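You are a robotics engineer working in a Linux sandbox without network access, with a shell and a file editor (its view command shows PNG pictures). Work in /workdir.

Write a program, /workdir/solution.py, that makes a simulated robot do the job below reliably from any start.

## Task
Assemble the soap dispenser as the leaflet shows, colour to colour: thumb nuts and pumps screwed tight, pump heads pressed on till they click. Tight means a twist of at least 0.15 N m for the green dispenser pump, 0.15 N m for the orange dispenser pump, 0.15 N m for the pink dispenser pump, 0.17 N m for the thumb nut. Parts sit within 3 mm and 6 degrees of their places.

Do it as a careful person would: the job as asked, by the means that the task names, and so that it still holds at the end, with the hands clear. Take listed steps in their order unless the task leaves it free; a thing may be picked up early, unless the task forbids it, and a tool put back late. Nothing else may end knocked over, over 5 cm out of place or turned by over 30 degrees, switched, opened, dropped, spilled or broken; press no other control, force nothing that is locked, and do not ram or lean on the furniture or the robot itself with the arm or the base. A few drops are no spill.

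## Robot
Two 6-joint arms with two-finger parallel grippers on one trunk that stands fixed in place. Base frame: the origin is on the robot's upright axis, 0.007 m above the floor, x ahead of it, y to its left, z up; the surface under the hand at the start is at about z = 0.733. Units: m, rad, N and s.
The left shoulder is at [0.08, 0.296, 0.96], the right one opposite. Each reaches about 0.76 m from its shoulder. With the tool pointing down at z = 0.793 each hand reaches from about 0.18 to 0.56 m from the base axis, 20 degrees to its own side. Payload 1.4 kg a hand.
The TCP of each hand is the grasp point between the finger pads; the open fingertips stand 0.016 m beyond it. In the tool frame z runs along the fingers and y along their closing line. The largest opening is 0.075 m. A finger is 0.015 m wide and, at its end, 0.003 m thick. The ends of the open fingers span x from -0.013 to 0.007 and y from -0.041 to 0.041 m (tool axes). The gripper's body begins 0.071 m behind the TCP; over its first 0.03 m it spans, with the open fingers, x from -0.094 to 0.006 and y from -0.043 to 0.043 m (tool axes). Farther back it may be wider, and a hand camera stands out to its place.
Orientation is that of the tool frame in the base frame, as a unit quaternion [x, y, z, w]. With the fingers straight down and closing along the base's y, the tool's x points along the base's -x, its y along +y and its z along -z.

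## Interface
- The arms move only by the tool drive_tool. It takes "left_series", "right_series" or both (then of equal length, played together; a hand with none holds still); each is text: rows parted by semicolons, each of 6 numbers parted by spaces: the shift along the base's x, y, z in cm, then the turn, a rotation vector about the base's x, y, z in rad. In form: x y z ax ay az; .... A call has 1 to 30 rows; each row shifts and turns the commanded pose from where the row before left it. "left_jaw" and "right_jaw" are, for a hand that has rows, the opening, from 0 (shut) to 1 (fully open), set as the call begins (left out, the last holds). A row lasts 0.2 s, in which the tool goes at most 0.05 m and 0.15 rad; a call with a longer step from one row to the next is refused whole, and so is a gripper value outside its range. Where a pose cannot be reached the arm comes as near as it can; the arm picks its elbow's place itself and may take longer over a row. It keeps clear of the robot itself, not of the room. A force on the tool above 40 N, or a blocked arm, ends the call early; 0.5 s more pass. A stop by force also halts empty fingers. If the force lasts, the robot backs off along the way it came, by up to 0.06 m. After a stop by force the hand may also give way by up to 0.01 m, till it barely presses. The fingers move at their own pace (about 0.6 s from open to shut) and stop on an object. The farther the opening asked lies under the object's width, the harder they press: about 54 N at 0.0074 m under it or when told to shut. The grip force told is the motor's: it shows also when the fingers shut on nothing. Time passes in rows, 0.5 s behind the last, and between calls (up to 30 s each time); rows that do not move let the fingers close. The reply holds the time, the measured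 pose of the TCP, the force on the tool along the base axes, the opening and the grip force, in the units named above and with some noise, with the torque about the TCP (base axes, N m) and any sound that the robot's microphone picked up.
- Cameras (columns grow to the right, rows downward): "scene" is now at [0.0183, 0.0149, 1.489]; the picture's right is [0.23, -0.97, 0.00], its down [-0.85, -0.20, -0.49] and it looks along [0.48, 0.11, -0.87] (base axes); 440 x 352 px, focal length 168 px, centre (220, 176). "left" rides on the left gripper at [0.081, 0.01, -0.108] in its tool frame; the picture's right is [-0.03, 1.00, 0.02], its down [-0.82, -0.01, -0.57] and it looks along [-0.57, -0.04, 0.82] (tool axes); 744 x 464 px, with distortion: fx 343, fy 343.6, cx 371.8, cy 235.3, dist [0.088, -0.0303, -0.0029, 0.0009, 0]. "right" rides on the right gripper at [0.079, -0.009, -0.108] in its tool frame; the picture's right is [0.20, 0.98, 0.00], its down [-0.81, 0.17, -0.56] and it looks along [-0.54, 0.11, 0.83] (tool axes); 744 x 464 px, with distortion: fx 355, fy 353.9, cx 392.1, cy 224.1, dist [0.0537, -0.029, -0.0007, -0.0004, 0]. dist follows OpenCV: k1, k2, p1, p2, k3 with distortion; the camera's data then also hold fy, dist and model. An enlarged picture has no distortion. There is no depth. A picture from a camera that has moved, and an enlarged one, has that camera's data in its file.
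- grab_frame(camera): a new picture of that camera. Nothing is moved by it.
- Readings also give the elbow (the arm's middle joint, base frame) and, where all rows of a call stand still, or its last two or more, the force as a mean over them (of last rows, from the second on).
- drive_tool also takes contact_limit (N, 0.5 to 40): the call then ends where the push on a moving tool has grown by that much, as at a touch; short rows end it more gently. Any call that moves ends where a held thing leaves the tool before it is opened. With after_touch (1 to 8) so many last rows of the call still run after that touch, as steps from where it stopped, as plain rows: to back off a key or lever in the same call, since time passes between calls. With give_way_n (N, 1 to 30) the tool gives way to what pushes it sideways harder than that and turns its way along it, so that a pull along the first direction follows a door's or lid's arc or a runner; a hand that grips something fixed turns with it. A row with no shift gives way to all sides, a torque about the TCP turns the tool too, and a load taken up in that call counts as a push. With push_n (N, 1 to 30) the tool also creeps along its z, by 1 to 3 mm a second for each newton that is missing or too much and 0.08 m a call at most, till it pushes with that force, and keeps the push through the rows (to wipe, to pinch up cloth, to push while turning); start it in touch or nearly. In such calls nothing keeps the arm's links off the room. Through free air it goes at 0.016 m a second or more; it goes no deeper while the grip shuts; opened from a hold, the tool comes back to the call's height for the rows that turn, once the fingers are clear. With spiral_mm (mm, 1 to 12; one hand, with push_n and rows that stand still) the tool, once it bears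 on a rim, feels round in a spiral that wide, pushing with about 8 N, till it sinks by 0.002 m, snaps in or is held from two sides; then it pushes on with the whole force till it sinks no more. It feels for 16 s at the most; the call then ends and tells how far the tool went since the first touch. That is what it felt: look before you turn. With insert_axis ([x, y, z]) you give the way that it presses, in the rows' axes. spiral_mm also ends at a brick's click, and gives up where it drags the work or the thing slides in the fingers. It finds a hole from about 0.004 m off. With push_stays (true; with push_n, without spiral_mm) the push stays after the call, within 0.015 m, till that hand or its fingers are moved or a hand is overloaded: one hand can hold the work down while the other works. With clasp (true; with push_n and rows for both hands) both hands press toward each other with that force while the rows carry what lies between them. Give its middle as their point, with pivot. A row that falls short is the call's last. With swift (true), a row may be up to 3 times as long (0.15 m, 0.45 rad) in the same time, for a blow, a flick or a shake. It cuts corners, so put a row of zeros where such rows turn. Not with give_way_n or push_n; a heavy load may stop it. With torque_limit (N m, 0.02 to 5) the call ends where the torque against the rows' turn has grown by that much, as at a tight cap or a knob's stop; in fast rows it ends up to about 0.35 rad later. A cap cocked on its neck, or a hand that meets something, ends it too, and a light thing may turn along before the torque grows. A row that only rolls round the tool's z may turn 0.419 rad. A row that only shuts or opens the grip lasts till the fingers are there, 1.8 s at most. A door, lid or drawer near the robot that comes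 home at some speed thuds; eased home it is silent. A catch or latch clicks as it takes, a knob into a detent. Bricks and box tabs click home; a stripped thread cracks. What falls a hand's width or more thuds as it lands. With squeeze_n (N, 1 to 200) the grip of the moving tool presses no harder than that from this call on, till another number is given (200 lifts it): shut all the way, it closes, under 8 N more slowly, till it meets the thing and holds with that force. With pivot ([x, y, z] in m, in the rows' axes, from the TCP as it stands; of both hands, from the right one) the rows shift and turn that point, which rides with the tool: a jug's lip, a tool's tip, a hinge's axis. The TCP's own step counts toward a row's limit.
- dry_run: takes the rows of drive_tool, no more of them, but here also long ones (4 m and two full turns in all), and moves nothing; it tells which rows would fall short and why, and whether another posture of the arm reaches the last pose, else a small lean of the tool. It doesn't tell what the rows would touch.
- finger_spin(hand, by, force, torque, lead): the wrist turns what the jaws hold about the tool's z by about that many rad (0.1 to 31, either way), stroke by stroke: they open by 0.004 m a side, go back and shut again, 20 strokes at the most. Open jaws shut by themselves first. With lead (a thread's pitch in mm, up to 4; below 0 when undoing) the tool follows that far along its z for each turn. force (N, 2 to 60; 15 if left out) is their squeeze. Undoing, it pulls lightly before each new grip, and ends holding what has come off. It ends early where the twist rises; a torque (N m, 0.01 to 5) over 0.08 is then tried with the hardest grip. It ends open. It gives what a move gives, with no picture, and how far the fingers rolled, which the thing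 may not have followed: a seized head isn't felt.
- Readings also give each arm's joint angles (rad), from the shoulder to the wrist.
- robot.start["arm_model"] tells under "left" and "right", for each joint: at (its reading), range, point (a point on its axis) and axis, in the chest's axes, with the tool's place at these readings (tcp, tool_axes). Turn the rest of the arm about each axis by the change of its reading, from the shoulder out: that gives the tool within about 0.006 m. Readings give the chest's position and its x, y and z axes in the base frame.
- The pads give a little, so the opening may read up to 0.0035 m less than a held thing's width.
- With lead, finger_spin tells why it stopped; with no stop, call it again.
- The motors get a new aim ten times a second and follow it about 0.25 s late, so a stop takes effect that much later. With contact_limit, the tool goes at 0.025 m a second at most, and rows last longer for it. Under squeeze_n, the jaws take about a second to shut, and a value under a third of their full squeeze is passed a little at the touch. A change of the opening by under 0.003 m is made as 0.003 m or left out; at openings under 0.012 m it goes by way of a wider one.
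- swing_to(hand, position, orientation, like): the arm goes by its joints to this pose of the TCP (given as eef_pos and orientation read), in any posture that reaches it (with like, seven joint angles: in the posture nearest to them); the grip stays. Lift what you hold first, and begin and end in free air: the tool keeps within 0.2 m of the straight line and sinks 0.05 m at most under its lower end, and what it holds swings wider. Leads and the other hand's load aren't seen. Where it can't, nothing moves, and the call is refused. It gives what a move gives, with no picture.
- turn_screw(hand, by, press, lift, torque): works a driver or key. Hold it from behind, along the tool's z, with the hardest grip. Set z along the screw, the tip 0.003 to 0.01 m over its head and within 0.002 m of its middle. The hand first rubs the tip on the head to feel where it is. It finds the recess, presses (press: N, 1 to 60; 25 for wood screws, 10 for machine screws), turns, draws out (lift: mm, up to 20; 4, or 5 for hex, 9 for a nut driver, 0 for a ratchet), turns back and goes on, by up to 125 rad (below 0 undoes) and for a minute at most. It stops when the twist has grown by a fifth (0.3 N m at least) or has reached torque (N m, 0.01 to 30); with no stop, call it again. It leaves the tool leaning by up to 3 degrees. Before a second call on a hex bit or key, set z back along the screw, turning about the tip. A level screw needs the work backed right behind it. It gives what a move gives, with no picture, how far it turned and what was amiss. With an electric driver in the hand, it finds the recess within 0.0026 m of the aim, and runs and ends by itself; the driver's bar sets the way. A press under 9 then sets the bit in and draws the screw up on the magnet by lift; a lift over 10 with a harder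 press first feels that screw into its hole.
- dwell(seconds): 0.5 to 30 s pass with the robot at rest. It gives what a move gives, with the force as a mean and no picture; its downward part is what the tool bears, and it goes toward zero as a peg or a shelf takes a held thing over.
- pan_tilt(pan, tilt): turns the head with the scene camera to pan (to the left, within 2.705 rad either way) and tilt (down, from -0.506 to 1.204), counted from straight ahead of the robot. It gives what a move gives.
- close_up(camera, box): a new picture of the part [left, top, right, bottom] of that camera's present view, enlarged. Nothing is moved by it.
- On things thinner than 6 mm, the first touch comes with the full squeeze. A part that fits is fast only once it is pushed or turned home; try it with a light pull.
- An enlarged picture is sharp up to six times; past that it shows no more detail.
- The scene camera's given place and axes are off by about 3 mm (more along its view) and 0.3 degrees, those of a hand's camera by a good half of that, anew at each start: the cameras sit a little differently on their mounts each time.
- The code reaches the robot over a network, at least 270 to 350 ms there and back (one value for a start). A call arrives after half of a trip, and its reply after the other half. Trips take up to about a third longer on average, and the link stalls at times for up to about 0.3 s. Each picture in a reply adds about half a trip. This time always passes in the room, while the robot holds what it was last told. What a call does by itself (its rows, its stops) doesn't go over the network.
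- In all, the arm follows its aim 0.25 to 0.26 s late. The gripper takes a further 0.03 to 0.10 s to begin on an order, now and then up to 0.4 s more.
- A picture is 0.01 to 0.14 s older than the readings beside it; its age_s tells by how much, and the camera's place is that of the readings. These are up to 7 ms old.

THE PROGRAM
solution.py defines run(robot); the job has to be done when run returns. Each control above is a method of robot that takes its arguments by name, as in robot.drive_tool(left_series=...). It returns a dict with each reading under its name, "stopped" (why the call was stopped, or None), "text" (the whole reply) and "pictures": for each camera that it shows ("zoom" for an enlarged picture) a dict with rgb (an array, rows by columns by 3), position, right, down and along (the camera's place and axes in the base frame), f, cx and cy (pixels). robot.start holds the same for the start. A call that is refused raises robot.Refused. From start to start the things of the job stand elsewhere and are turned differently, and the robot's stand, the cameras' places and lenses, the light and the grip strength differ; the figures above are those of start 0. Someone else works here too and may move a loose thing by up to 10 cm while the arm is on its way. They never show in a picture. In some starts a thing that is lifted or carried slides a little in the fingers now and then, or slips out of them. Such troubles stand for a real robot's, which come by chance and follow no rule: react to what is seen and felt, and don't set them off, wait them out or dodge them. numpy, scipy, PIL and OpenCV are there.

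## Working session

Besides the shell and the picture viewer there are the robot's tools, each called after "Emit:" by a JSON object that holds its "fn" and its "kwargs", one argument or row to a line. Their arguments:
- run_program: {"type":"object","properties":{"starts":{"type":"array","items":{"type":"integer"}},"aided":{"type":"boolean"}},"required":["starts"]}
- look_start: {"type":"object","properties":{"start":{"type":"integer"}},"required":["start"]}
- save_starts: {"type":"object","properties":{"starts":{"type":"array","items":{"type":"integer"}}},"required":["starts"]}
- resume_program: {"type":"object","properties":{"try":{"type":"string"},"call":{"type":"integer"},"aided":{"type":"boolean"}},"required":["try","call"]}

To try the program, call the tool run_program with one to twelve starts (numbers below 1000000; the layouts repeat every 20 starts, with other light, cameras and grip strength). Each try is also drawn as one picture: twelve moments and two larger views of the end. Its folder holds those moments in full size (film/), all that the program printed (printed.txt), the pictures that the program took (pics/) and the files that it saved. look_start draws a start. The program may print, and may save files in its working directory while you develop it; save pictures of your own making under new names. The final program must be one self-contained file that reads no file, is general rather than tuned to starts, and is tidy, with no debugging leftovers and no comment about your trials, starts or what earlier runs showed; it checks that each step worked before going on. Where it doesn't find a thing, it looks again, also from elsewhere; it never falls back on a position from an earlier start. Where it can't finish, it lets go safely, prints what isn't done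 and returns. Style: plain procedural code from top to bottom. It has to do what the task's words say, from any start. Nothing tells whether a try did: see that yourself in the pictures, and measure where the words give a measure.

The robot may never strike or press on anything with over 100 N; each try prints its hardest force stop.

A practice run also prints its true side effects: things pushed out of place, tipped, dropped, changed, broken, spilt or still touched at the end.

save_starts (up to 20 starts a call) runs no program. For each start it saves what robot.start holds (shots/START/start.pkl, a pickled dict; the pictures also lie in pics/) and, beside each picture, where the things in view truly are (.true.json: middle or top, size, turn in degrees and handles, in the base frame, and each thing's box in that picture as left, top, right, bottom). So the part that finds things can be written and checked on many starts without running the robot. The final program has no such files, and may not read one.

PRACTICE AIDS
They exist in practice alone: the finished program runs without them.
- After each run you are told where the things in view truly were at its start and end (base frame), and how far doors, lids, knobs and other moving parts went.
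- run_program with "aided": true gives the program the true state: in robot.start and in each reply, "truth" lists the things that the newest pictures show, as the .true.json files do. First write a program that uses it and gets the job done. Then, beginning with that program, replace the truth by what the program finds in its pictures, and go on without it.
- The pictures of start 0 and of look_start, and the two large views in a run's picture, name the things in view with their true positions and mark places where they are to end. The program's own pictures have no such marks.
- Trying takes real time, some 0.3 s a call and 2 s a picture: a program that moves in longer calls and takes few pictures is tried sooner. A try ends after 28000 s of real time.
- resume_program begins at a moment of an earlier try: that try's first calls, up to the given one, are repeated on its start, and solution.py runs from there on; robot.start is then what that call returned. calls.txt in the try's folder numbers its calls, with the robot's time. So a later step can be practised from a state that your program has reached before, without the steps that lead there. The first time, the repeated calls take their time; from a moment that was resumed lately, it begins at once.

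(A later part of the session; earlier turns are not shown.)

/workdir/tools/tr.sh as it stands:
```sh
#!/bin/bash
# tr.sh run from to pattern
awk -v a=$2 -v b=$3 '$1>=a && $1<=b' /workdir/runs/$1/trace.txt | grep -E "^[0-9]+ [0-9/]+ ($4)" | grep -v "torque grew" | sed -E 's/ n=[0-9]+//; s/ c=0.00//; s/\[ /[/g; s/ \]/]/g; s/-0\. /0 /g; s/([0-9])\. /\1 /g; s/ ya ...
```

View /tmp/a.png

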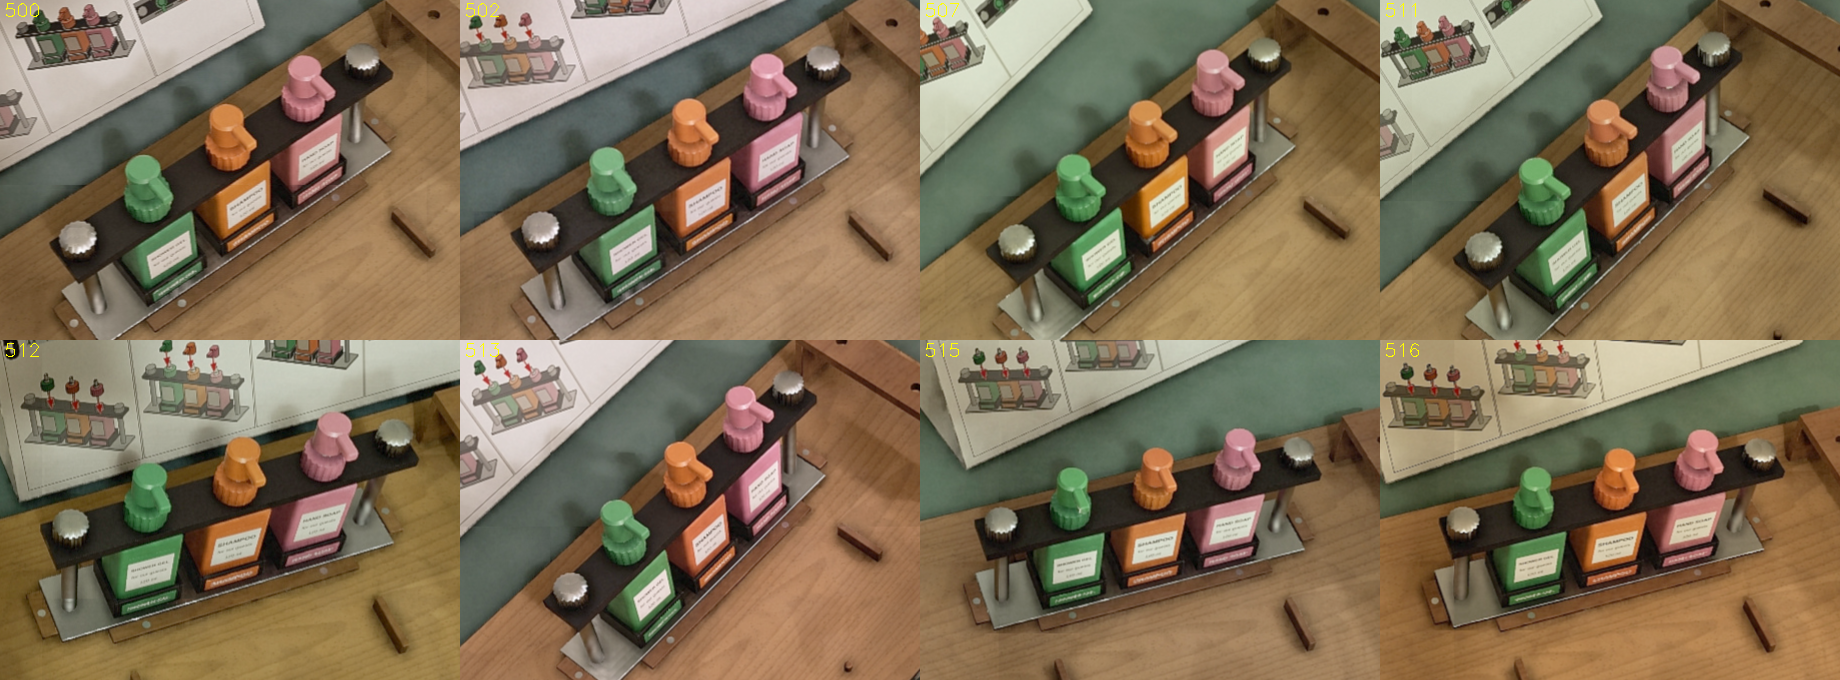

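```bash
cd /workdir; ls; ls tools; wc -l src/*.py
```

```text
__pycache__
exp
pics
runs
shots
solution.py
src
src_019
src_021b
src_022
src_023
src_024
start0
tools
ba.py
calfit.py
calset.py
cv.py
drift.py
dry.py
dv.py
ed.py
ev.py
fin.py
final.py
herr.py
hfit.py
hy.py
kv.py
lay.py
ld.py
meet.py
mont.py
near.py
neg.py
nutt.py
nutv.py
ortho.py
q_.py
refs.pkl
reg.py
replay.py
s9.py
st.py
stress.py
sum17.py
t1.py
t2.py
t3.py
t4.py
t5.py
tone.py
tones.py
tones2.py
tones3.py
tones4.py
tones5.py
tones6.py
tr.sh
why.py
   141 src/a_kin.py
   133 src/b_model.py
   265 src/c_vis.py
   550 src/d_arm.py
   349 src/e_plan.py
   493 src/f_find.py
   215 src/g_hand.py
   311 src/h_job.py
  2457 total
```

```bash
cd /workdir/tools; ./tr.sh 024_start513 820 931 'do |engaged|held|press|yaw|nozzle' 200 | tail -40
```

```text
843 do green head left True lean -20 [-66.9 -8.6 127.3] y0 t0.0
858 held green head f=0.83 s=0.37 [-0.1 -0.3 -0.1][0.5 0.1 -2.2] at [-221.9 -4.1 47.6] y-146 t0.1 TRUE [-221.2 -4.6 46.6] y-146 t0
858 held green head f=0.86 s=0.44 [-0.5 -0.4 0.6][0.5 0.3 -2.3] at [-221.9 -3.9 46.8] y-146 t0.3 TRUE [-221.2 -4.6 46.6] y-146 t0
865 held green head f=0.81 s=0.34 [0 0.1 -0.2][0 -0.3 0.1] at [-70.5 -8 145.3] y0 t1.0 TRUE [-70.4 -8.6 144.6] y1 t1
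865 held green head f=0.81 s=0.34 [0 0.1 -0.2][-0.1 -0.3 0.1] at [-70.5 -8 145.3] y0 t0.9 TRUE [-70.4 -8.6 144.6] y1 t1
869 held green head f=0.80 s=0.32 [0.1 0 -0.1][0.2 0.2 -0.3] at [-67.6 -7.8 143.9] y0 t0.3 TRUE [-66.8 -8.2 143.6] y0 t1
869 held green head f=0.82 s=0.32 [0.2 0.1 -0.1][0 0.3 -0.3] at [-67.6 -7.7 143.9] y0 t0.2 TRUE [-66.8 -8.2 143.6] y0 t1
873 held green head f=0.81 s=0.34 [-0.2 0 0.2][0 -0.1 0.1] at [-68 -9.6 137.9] y0 t0.6 TRUE [-66.9 -9.6 136.7] y0 t1
873 held green head f=0.77 s=0.31 [-0.2 0 0.2][0.2 -0.1 -0.6] at [-67.9 -9.6 137.9] y1 t0.6 TRUE [-66.9 -9.6 136.7] y0 t1
873 engaged? [-1.2 -1.2 10.5][-0.5 0.4 0.1]
874 press 6 [-1.2 -1.4 9.9][-0.5 0.5 0.] F [-3.5 1.1 2.9] [0.04 -0.19 -0.05] dq [3 27 20 -2 -55 1.] open 21.5 grip 58.6
875 press 9 [-0.6 -1.8 9.3][-0.9 0.6 0.] F [-1 1.1 5.3] [0.05 0.03 0.01] dq [-3 37 37 -7 -76 0.] open 21.5 grip 58.7
876 press 12 [-1.1 -1.7 4.7][-1.2 1.1 0.1] F [-1.2 1.2 6.1] [0.05 -0.02 -0.] dq [-5 42 46 -4 -100 -0.] open 21.5 grip 58.9
877 press 15 [-0.4 -1.7 4.6][-1.3 1 -0.] F [0.6 0.8 10.1] [0.02 -0.01 -0.03] dq [-5 56 55 -1 -127 -1.] open 21.5 grip 58.7
878 press 18 [-0.5 -1.4 4.3][-1.3 1 0.] F [-0.3 2.1 14.9] [-0.06 -0.08 0.01] dq [-6 70 64 -2 -155 -0.] open 21.5 grip 58.7
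879 press 21 [-0.7 -1.6 0.3][-1.7 1 0.1] F [0.2 0.8 17.7] [0.05 -0.03 -0.05] dq [-8 81 65 11 -176 1.] open 21.5 grip 59.3
884 do pink head right True lean 40 [67 -8.6 127.3] y0 t0.0
898 held pink head f=0.81 s=0.35 [-0.2 0.3 -0.2][0 0.2 0.5] at [9.6 -177.6 43.8] y-117 t0.3 TRUE [10.5 -177.4 42.6] y-117 t0
898 held pink head f=0.82 s=0.36 [-0.1 0.2 -0.4][0 0.2 0.4] at [9.4 -177.6 43.8] y-117 t0.4 TRUE [10.5 -177.4 42.6] y-117 t0
905 held pink head f=0.57 s=0.31 [0.1 -0.1 -0.2][1.3 -0.1 1.3] at [66.7 -8.6 155.] y-2 t1.0 TRUE [66.7 -8.7 153.5] y0 t1
905 held pink head f=0.57 s=0.31 [0.1 -0.1 -0.2][1.4 -0.1 1.5] at [66.7 -8.6 155.] y-2 t1.0 TRUE [66.7 -8.7 153.5] y0 t1
909 held pink head f=0.49 s=0.23 [0 0 -0.][0.9 0 1.] at [65.9 -9.3 143.8] y-1 t0.3 TRUE [66 -9.3 142.7] y2 t0
909 held pink head f=0.50 s=0.23 [0 0 -0.][0.9 0 1.] at [65.9 -9.3 143.8] y-1 t0.3 TRUE [66 -9.3 142.7] y2 t0
913 held pink head f=0.53 s=0.21 [-0.2 0.1 0.2][-1.2 0.1 -1.3] at [67.1 -8.9 135.2] y2 t0.7 TRUE [66.7 -8.7 134.7] y4 t0
913 held pink head f=0.52 s=0.21 [-0.2 0.1 0.2][-1.5 0.1 -1.6] at [67.1 -8.9 135.1] y2 t0.7 TRUE [66.7 -8.7 134.7] y4 t0
913 engaged? [0.1 -0.3 7.7][-0.7 -0.1 1.8]
914 press 6 [0 0.3 6.6][-0.6 -0.1 1.8] F [0.7 3.1 4.7] [-0.06 0.07 0.06] dq [0 37 30 56 -26 0.] open 21.3 grip 58.9
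915 press 9 [-0.7 0.3 4.4][-1 0.1 1.9] F [-1.5 -2.1 6.5] [0.16 -0.06 0.04] dq [-3 46 59 73 -38 1.] open 21.3 grip 59.4
916 press 12 [-1.3 -0.8 2.6][-1.1 0.2 2.] F [-0.4 -2.7 11.6] [0.05 -0.07 -0.02] dq [1 76 50 113 -51 1.] open 21.3 grip 58.6
917 press 15 [-0.9 -1 2.2][-0.9 0 1.9] F [-1.9 -3.5 10.4] [0.16 -0.01 -0.01] dq [-3 106 42 155 -61 0.] open 21.3 grip 58.7
918 press 18 [-0.9 -0.7 2.2][-1 0 2.] F [-2.1 -3.6 14.1] [0.14 -0.07 -0.04] dq [0 118 69 173 -74 2.] open 21.3 grip 59.3
919 press 21 [-0.9 -1 -1.7][-1.4 0.1 2.] F [-0.2 0.9 16.7] [0.1 -0.02 -0.] dq [0 130 87 197 -85 1.] open 21.3 grip 59.
931 do orange head left True lean 30 [0 -8.6 127.3] y0 t0.0
```

```bash
cd /workdir; cat src/h_job.py
```

```text
# ---------------------------------------------------------------- fitting parts

STEPS = ("bottle", "bar", "nut", "pump", "head")
PITCHES = {"nut": 0.001, "pump": 0.003}
TIGHT = 0.17


def counterpart(part):
    below = {"pump": "bottle", "head": "pump"}.get(part["kind"])
    return next((p for p in parts_of(below) if p["paint"] == part["paint"]), None)


def centred(part, seat):
    """The seat moved over the part's counterpart, which has some play in its pocket."""
    below = counterpart(part)
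    return seat if below is None else shifted(seat, (below["T"] - seat)[:3, 3] * [1, 1, 0])


def seat_under(part):
    """The seat on which the part rests upright, turned as the part is if its shape allows that; or None."""
    for seat in seats_of(part):
        off = (part["T"] - seat)[:3, 3]
        if np.hypot(*off[:2]) < 0.0035 and -0.003 < off[2] < kit(DROPS[part["kind"]][1] + 2.5) and part["T"][2, 2] > 0.99:
            return seat @ spin(np.pi * (part["T"][0, 0] < 0 and part["kind"] != "head"))
    return None


def confirm_seated(robot, hand, part, seat):
    """Look at a part that has been left on its seat and return its height over it."""
    confirm(robot, hand, part, without_spin(part, spread([0.0007, 0.0007, 0.002], [0.5, 0.5, 2])))
    part["fitted"] = seat_under(part) is not None
    require(part["fitted"], "it doesn't sit on its seat")
    return part["T"][2, 3] - seat[2, 3]


def check_pair(robot, hand, seat):
    """Measure the held part and the counterpart under it; returns the seat as it then stands."""
    part = ARM[hand]["held"]
    views, below = check_in_hand(robot, hand), counterpart(part)
    if below is not None:
        before = below["T"]  # dev
        below["T"] = shifted(below["T"], (seat - below["T"])[:3, 3] * [0.5, 0.5, 0])
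        fit = align(views, bodies(), [index_of(below)], [below], middle_of(below), spread(0.0007, 0)[:, :2])
        trace("below", below, fit, gap(before, below["T"]))
    return centred(part, seat)


def round_about(attempt, step):
    """Level offsets that cover a widening patch."""
    return step * np.sqrt(attempt) * np.array([np.cos(2.4 * attempt), np.sin(2.4 * attempt), 0])


def lower_into(robot, hand, seat, rim, points):
    """Lower the held part till its points have passed a rim that high over its seat, trying round about where it catches."""
    part = ARM[hand]["held"]
    for attempt in range(10):
        slide(robot, hand, holding_at(hand, shifted(centred(part, seat), (rim + 0.007) * UP)), 0.004)
        P, aside = check_pair(robot, hand, seat), round_about(attempt, 0.0009)
        above, inside = (shifted(P, aside + (rim + height) * UP) for height in (0.005, -0.012))
        settle(robot, hand, holding_at(hand, above), points=apply(above, points), upright=0.2)
        for shaken in (False, True):
            if shaken:
                shake(robot, hand, holding_at(hand, shifted(inside, -0.003 * UP)))
            else:
                slide(robot, hand, holding_at(hand, inside), 0.003)
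            show(hand, part, P, "lower %d" % attempt)
            off = apply(part["T"], points) - apply(P, points)
            if off[:, 2].max() < rim - 0.005 and np.linalg.norm(off[:, :2], axis=1).max() < 0.0045:
                return True
    return False


def engage(robot, hand, seat):
    """Peck with the held part till it drops over the rim of its counterpart, leading each peck by the earlier misses."""
    part, lead = ARM[hand]["held"], np.zeros(3)
    rim, rest = kit(DROPS[part["kind"]])
    slide(robot, hand, holding_at(hand, shifted(centred(part, seat), (rim + 0.005) * UP)), 0.004)
    P = check_pair(robot, hand, seat)
    for attempt in range(9):
        target = shifted(P, round_about(max(attempt - 1, 0), 0.0007) + rim * UP)
        for _ in range(4):
            peck(robot, hand, holding_at(hand, shifted(target, lead)))
            off = gap(target, part["T"])[:3]
            show(hand, part, P, "peck %d %s" % (attempt, fm(lead[:2] * 1000)))
            if off[2] < (rest - rim) / 2:
                break
            lead = np.clip(lead - off * [0.5, 0.5, 0], -0.004, 0.004)
        P = check_pair(robot, hand, seat)
        off = gap(P, part["T"])
        trace("engaged?", fg(off))
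        askew = part["kind"] == "head" and abs(off[5]) > 0.045 + 0.005 * attempt
        if part["clicked"] or off[2] < (rim + rest) / 2 and np.hypot(*off[:2]) < 0.0025 and not askew:
            return True
    return False


def press_home(robot, hand, seat, most):
    """Press the held head down harder and harder, unless it starts to slip aside; True once it has clicked."""
    part, q = ARM[hand]["held"], joints(hand)
    start = part["T"]
    for force in range(6, most + 1, 3):
        slipping = np.hypot(*gap(start, part["T"])[:2]) > 0.004
        if part["clicked"] or slipping or np.linalg.norm(ARM[hand]["wrench"][:3]) > 32:
            break
        if not push(robot, hand, q + strain(hand, q, -force * UP), 2):
            break
        show(hand, part, seat, "press %d" % force)
    push(robot, hand, joints(hand), 5)
    if not part["clicked"]:
        check_in_hand(robot, hand)
    return part["clicked"] or seat_under(part) is not None and part["T"][2, 3] < seat[2, 3] + 0.003


def put_on_seat(robot, hand, seat):
    part = ARM[hand]["held"]
    kind, (rim, rest) = part["kind"], kit(DROPS[part["kind"]])
    require(carry_over(robot, hand, seat, RISES[kind], True), "it has slid too far in the fingers")
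    if kind in ("bottle", "bar"):
        points = kit([[-POST_X, 0, 0], [POST_X, 0, 0]]) if kind == "bar" else np.zeros((1, 3))
        require(lower_into(robot, hand, seat, rim, points), "it doesn't go into its seat")
        for _ in range(3):
            slide(robot, hand, holding_at(hand, shifted(seat, -0.003 * UP)), 0.004)
            show(hand, part, seat, "down")
            if apply(part["T"], points)[:, 2].max() < seat[2, 3] + 0.002:
                break
            shake(robot, hand, holding_at(hand, shifted(seat, -0.003 * UP)))
    else:
        require(kind != "pump" or lower_into(robot, hand, seat, kit(52), kit([[0, 0, -43]])), "its tube misses the neck")
        require(engage(robot, hand, seat), "it doesn't go onto its seat")
    if kind == "head":
        require(press_home(robot, hand, seat, 27) or engage(robot, hand, seat) and press_home(robot, hand, seat, 36),
                "it doesn't click")
        rest = 0
    part["T"] = part["last"] = shifted(centred(part, seat), rest * UP)
    part["turned"] = 0
    let_go(robot, hand, part)
    if not part["clicked"]:
        confirm_seated(robot, hand, part, seat)


def turn_by_strokes(robot, part, angle, whim):
    """Turn a part on its thread, clockwise for a negative angle. Returns its height, and whether it came up tight.

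    Once a quick, light stroke meets resistance, two slow ones with the full grip have to be stopped at once as well."""
    seat = centred(part, seat_under(part))
    strokes = plan_strokes(part, seat, 0.012, whim)
    require(strokes is not None, "no hand can turn it")
    hand, G, width, arc = strokes
    way, top = np.sign(angle), kit(DROPS[part["kind"]][1])
    G = spin(-arc * (way > 0)) @ G
    opening = come_near(robot, hand, part, pose(part["T"][:3, 3]) @ G, width)
    height, axis = confirm_seated(robot, hand, part, seat), pose(seat[:3, 3])
    turned, stops, twist, short = 0, 0, 2 * TIGHT, min(arc, 0.6)
    T = shifted(axis, np.clip(height, 0, top) * UP) @ G
    slide(robot, hand, way_out(hand, T, opening)[0], jaw=opening)
    slide(robot, hand, T, 0.005)
    for _ in range(int(abs(angle) / arc) + 14):
        require(settle(robot, hand, T, 0.0012 if stops else 0.0022, upright=1) < 0.005, "the hand doesn't get round it")
        grip(robot, hand, part, width, 200 if stops or way > 0 else 32)
        start = tool(hand)
        if stops:
            swing(robot, hand, start, axis, -short, step=0.04, torque_limit=twist)
        else:
            swing(robot, hand, start, axis, way * arc, -2 * way, torque_limit=0.2 if way < 0 else 1.0)
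        stopped, done = way < 0 and "torque" in ARM[hand]["stop"], (way * gap(start, tool(hand))[5] + 0.5) % (2 * np.pi) - 0.5
        twist = max(twist - 0.03 * (stops > 0 and done > 0.33), 1.4 * TIGHT)
        turned, stops = turned + done, stopped * (stops * (done < 0.33) + 1)
        part["turned"] -= way * done
        height = np.clip(height + way * PITCHES[part["kind"]] * done / (2 * np.pi), 0, top)
        trace("stroke", stops, np.degrees(done), np.degrees(turned), fg(gap(T, start)), fg(gap(swung(T, axis, way * done), tool(hand))), ROB.get("Mz"), truth_of(part))
        if stops == 3 or turned > abs(angle):
            break
        here = swung(T, axis, way * done)
        T = shifted(axis, height * UP) @ spin(-min(arc - short, 0.7) * (stops == 2)) @ G
        set_jaw(robot, hand, opening)
        back = (-way * gap(here, T)[5] + 1) % (2 * np.pi) - 1
        swing(robot, hand, swung(T, axis, way * back), axis, -way * back)
    part["T"] = shifted(seat, height * UP)
    let_go(robot, hand, part)
    return confirm_seated(robot, hand, part, seat), stops == 3


def screw_tight(robot, part, whim):
    thread = 2 * np.pi * kit(DROPS[part["kind"]][1]) / PITCHES[part["kind"]]
    height, tight = turn_by_strokes(robot, part, -1.2 * thread - 8, whim)
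    if tight and height > 0.0028 and part["turned"] < 0.65 * thread:
        turn_by_strokes(robot, part, thread - 2 * np.pi * height / PITCHES[part["kind"]] + 5, whim)
        part["fitted"] = False
        raise RuntimeError("it jammed above its seat")
    require(tight, "it doesn't come up tight")


def move_on(robot, part, whim, direct=True):
    """Pick a part up and put it on its seat, or down on the way there for another grasp."""
    for _ in range(3):
        stroke = plan_sweep(part, whim)
        if stroke is None:
            break
        sweep(robot, part, *stroke)
        require(locate(robot, part), "it isn't to be found")
    hand, G, width, place, is_seat = choose_move(part, whim, direct)
    trace("do", part["name"], hand, is_seat, "lean", np.degrees(np.arctan2(-G[2, 0], -G[2, 2])), mine(dict(part, T=place)))
    tilting = rights_itself(part)
    pick_up(robot, hand, part, G, width)
    if is_seat:
        put_on_seat(robot, hand, place)
    else:
        put_down(robot, hand, place, tilting)


def is_home(part):
    """Whether a part rests where it belongs; a head has to be down on its pump as well."""
    seat = seat_under(part)
    if seat is None or part["kind"] in PITCHES:
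        return seat is not None
    off = gap(seat, part["T"])
    return off[2] < 0.003 and (abs(off[5]) < 0.09 or part["kind"] == "head")


def fit_part(robot, part, whim):
    for _ in range(7):
        if part["clicked"]:
            part.update(T=centred(part, seats_of(part)[0]), fitted=True)
        if not part["fitted"]:
            require(locate(robot, part), "it isn't to be found")
            part["fitted"] = is_home(part)
        if not part["fitted"]:
            move_on(robot, part, whim)
    part["fitted"] = part["fitted"] and is_home(part)
    require(part["fitted"], "it hasn't reached its seat")
    if part["kind"] in PITCHES:
        screw_tight(robot, part, whim)
    seat = seat_under(part)
    part.update(T=pose([*part["T"][:2, 3], seat[2, 3]]) @ spin(rotvec(part["T"][:3, :3])[2]), done=True, landmark=True)


def fetch_early(robot, part, whim):
    """Bring a small part out to the front if the growing assembly would shut it in."""
    for looked in (False, True):
        if part["T"] is None or looked:
            require(locate(robot, part), "it isn't to be found")
        earlier = [dict(p, T=seat) for p in WORLD["parts"] if STEPS.index(p["kind"]) < STEPS.index(part["kind"])
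                   for seat in seats_of(p)]
        loose = WORLD["parts"]
        now = taking_costs(part).min()
        WORLD["parts"] = earlier + [part]
        later = taking_costs(part).min()
        WORLD["parts"] = loose
        trace("early", part["name"], now, later)
        if later < now + 3:
            return
    move_on(robot, part, whim, direct=False)


# ---------------------------------------------------------------- the job

def stand_back(robot):
    """Lay aside what the hands hold, unless it is on its seat, and take the arms out of the way."""
    for hand, arm in sorted(ARM.items(), key=lambda item: item[1]["held"] is not None):
        for attempt in range(3 * ("rest" in arm)):
            try:
                if arm["held"] is not None and not arm["held"]["clicked"] and seat_under(arm["held"]) is None and attempt < 2:
                    lay_aside(robot, hand)
                elif arm["jaw"] < 0.001 or clearance(hand, joints(hand)[None], obstacles())[0] < 0.012:
                    let_go(robot, hand, arm["held"])
                if park(robot, hand):
                    break
                slide(robot, hand, stepped_clear(hand, tool(hand), 0.03 * UP, arm["opening"]))
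            except (RuntimeError, robot.Refused) as trouble:
                print("Standing back:", trouble)
                trace("TROUBLE standing back", trouble)


def work_through(robot, parts, action, patience):
    """Do an action to each of the parts, the hindmost first, and come back to those that give trouble."""
    troubles = {id(part): 0 for part in parts}
    while parts and min(troubles[id(p)] for p in parts) < patience:
        part = min(parts, key=lambda p: (troubles[id(p)] // 2, 1 if p["T"] is None else -p["T"][1, 3]))
        try:
            action(robot, part, 0.4 * max(troubles[id(part)] - 1, 0))
            parts = [p for p in parts if p is not part]
            save_state(action.__name__[:3] + "_" + part["name"].replace(" ", "_") + str(len(parts)))
        except (RuntimeError, robot.Refused) as trouble:
            print("Trouble with the %s: %s" % (part["name"], trouble))
            trace("TROUBLE", part["name"], trouble)
            troubles[id(part)] += 1
            stand_back(robot)
            survey(robot)
    return not parts


def run(robot):
    robot = Spy(robot); tie_truth(robot)  # dev
    wake(robot)
    try:
        get_bearings(robot)
        for hand in reversed(HANDS):
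            park(robot, other_hand(hand))
            require(calibrate(robot, hand), "the %s hand can't make out the board" % hand)
        save_state("cal")
        work_through(robot, parts_of("nut") + parts_of("head"), fetch_early, 3)
        for kind in STEPS:
            require(work_through(robot, parts_of(kind), fit_part, 9), "not every %s could be fitted" % kind)
    except (RuntimeError, robot.Refused) as trouble:
        print("Stopped:", trouble)
    stand_back(robot)
    undone = [p["name"] for p in WORLD["parts"] if not p["done"]] if WORLD["parts"] else ["everything"]
    print("Not done: " + ", ".join(undone) if undone else "The dispenser is assembled.")
    save_state("end"); keep("final", overview(robot))
```

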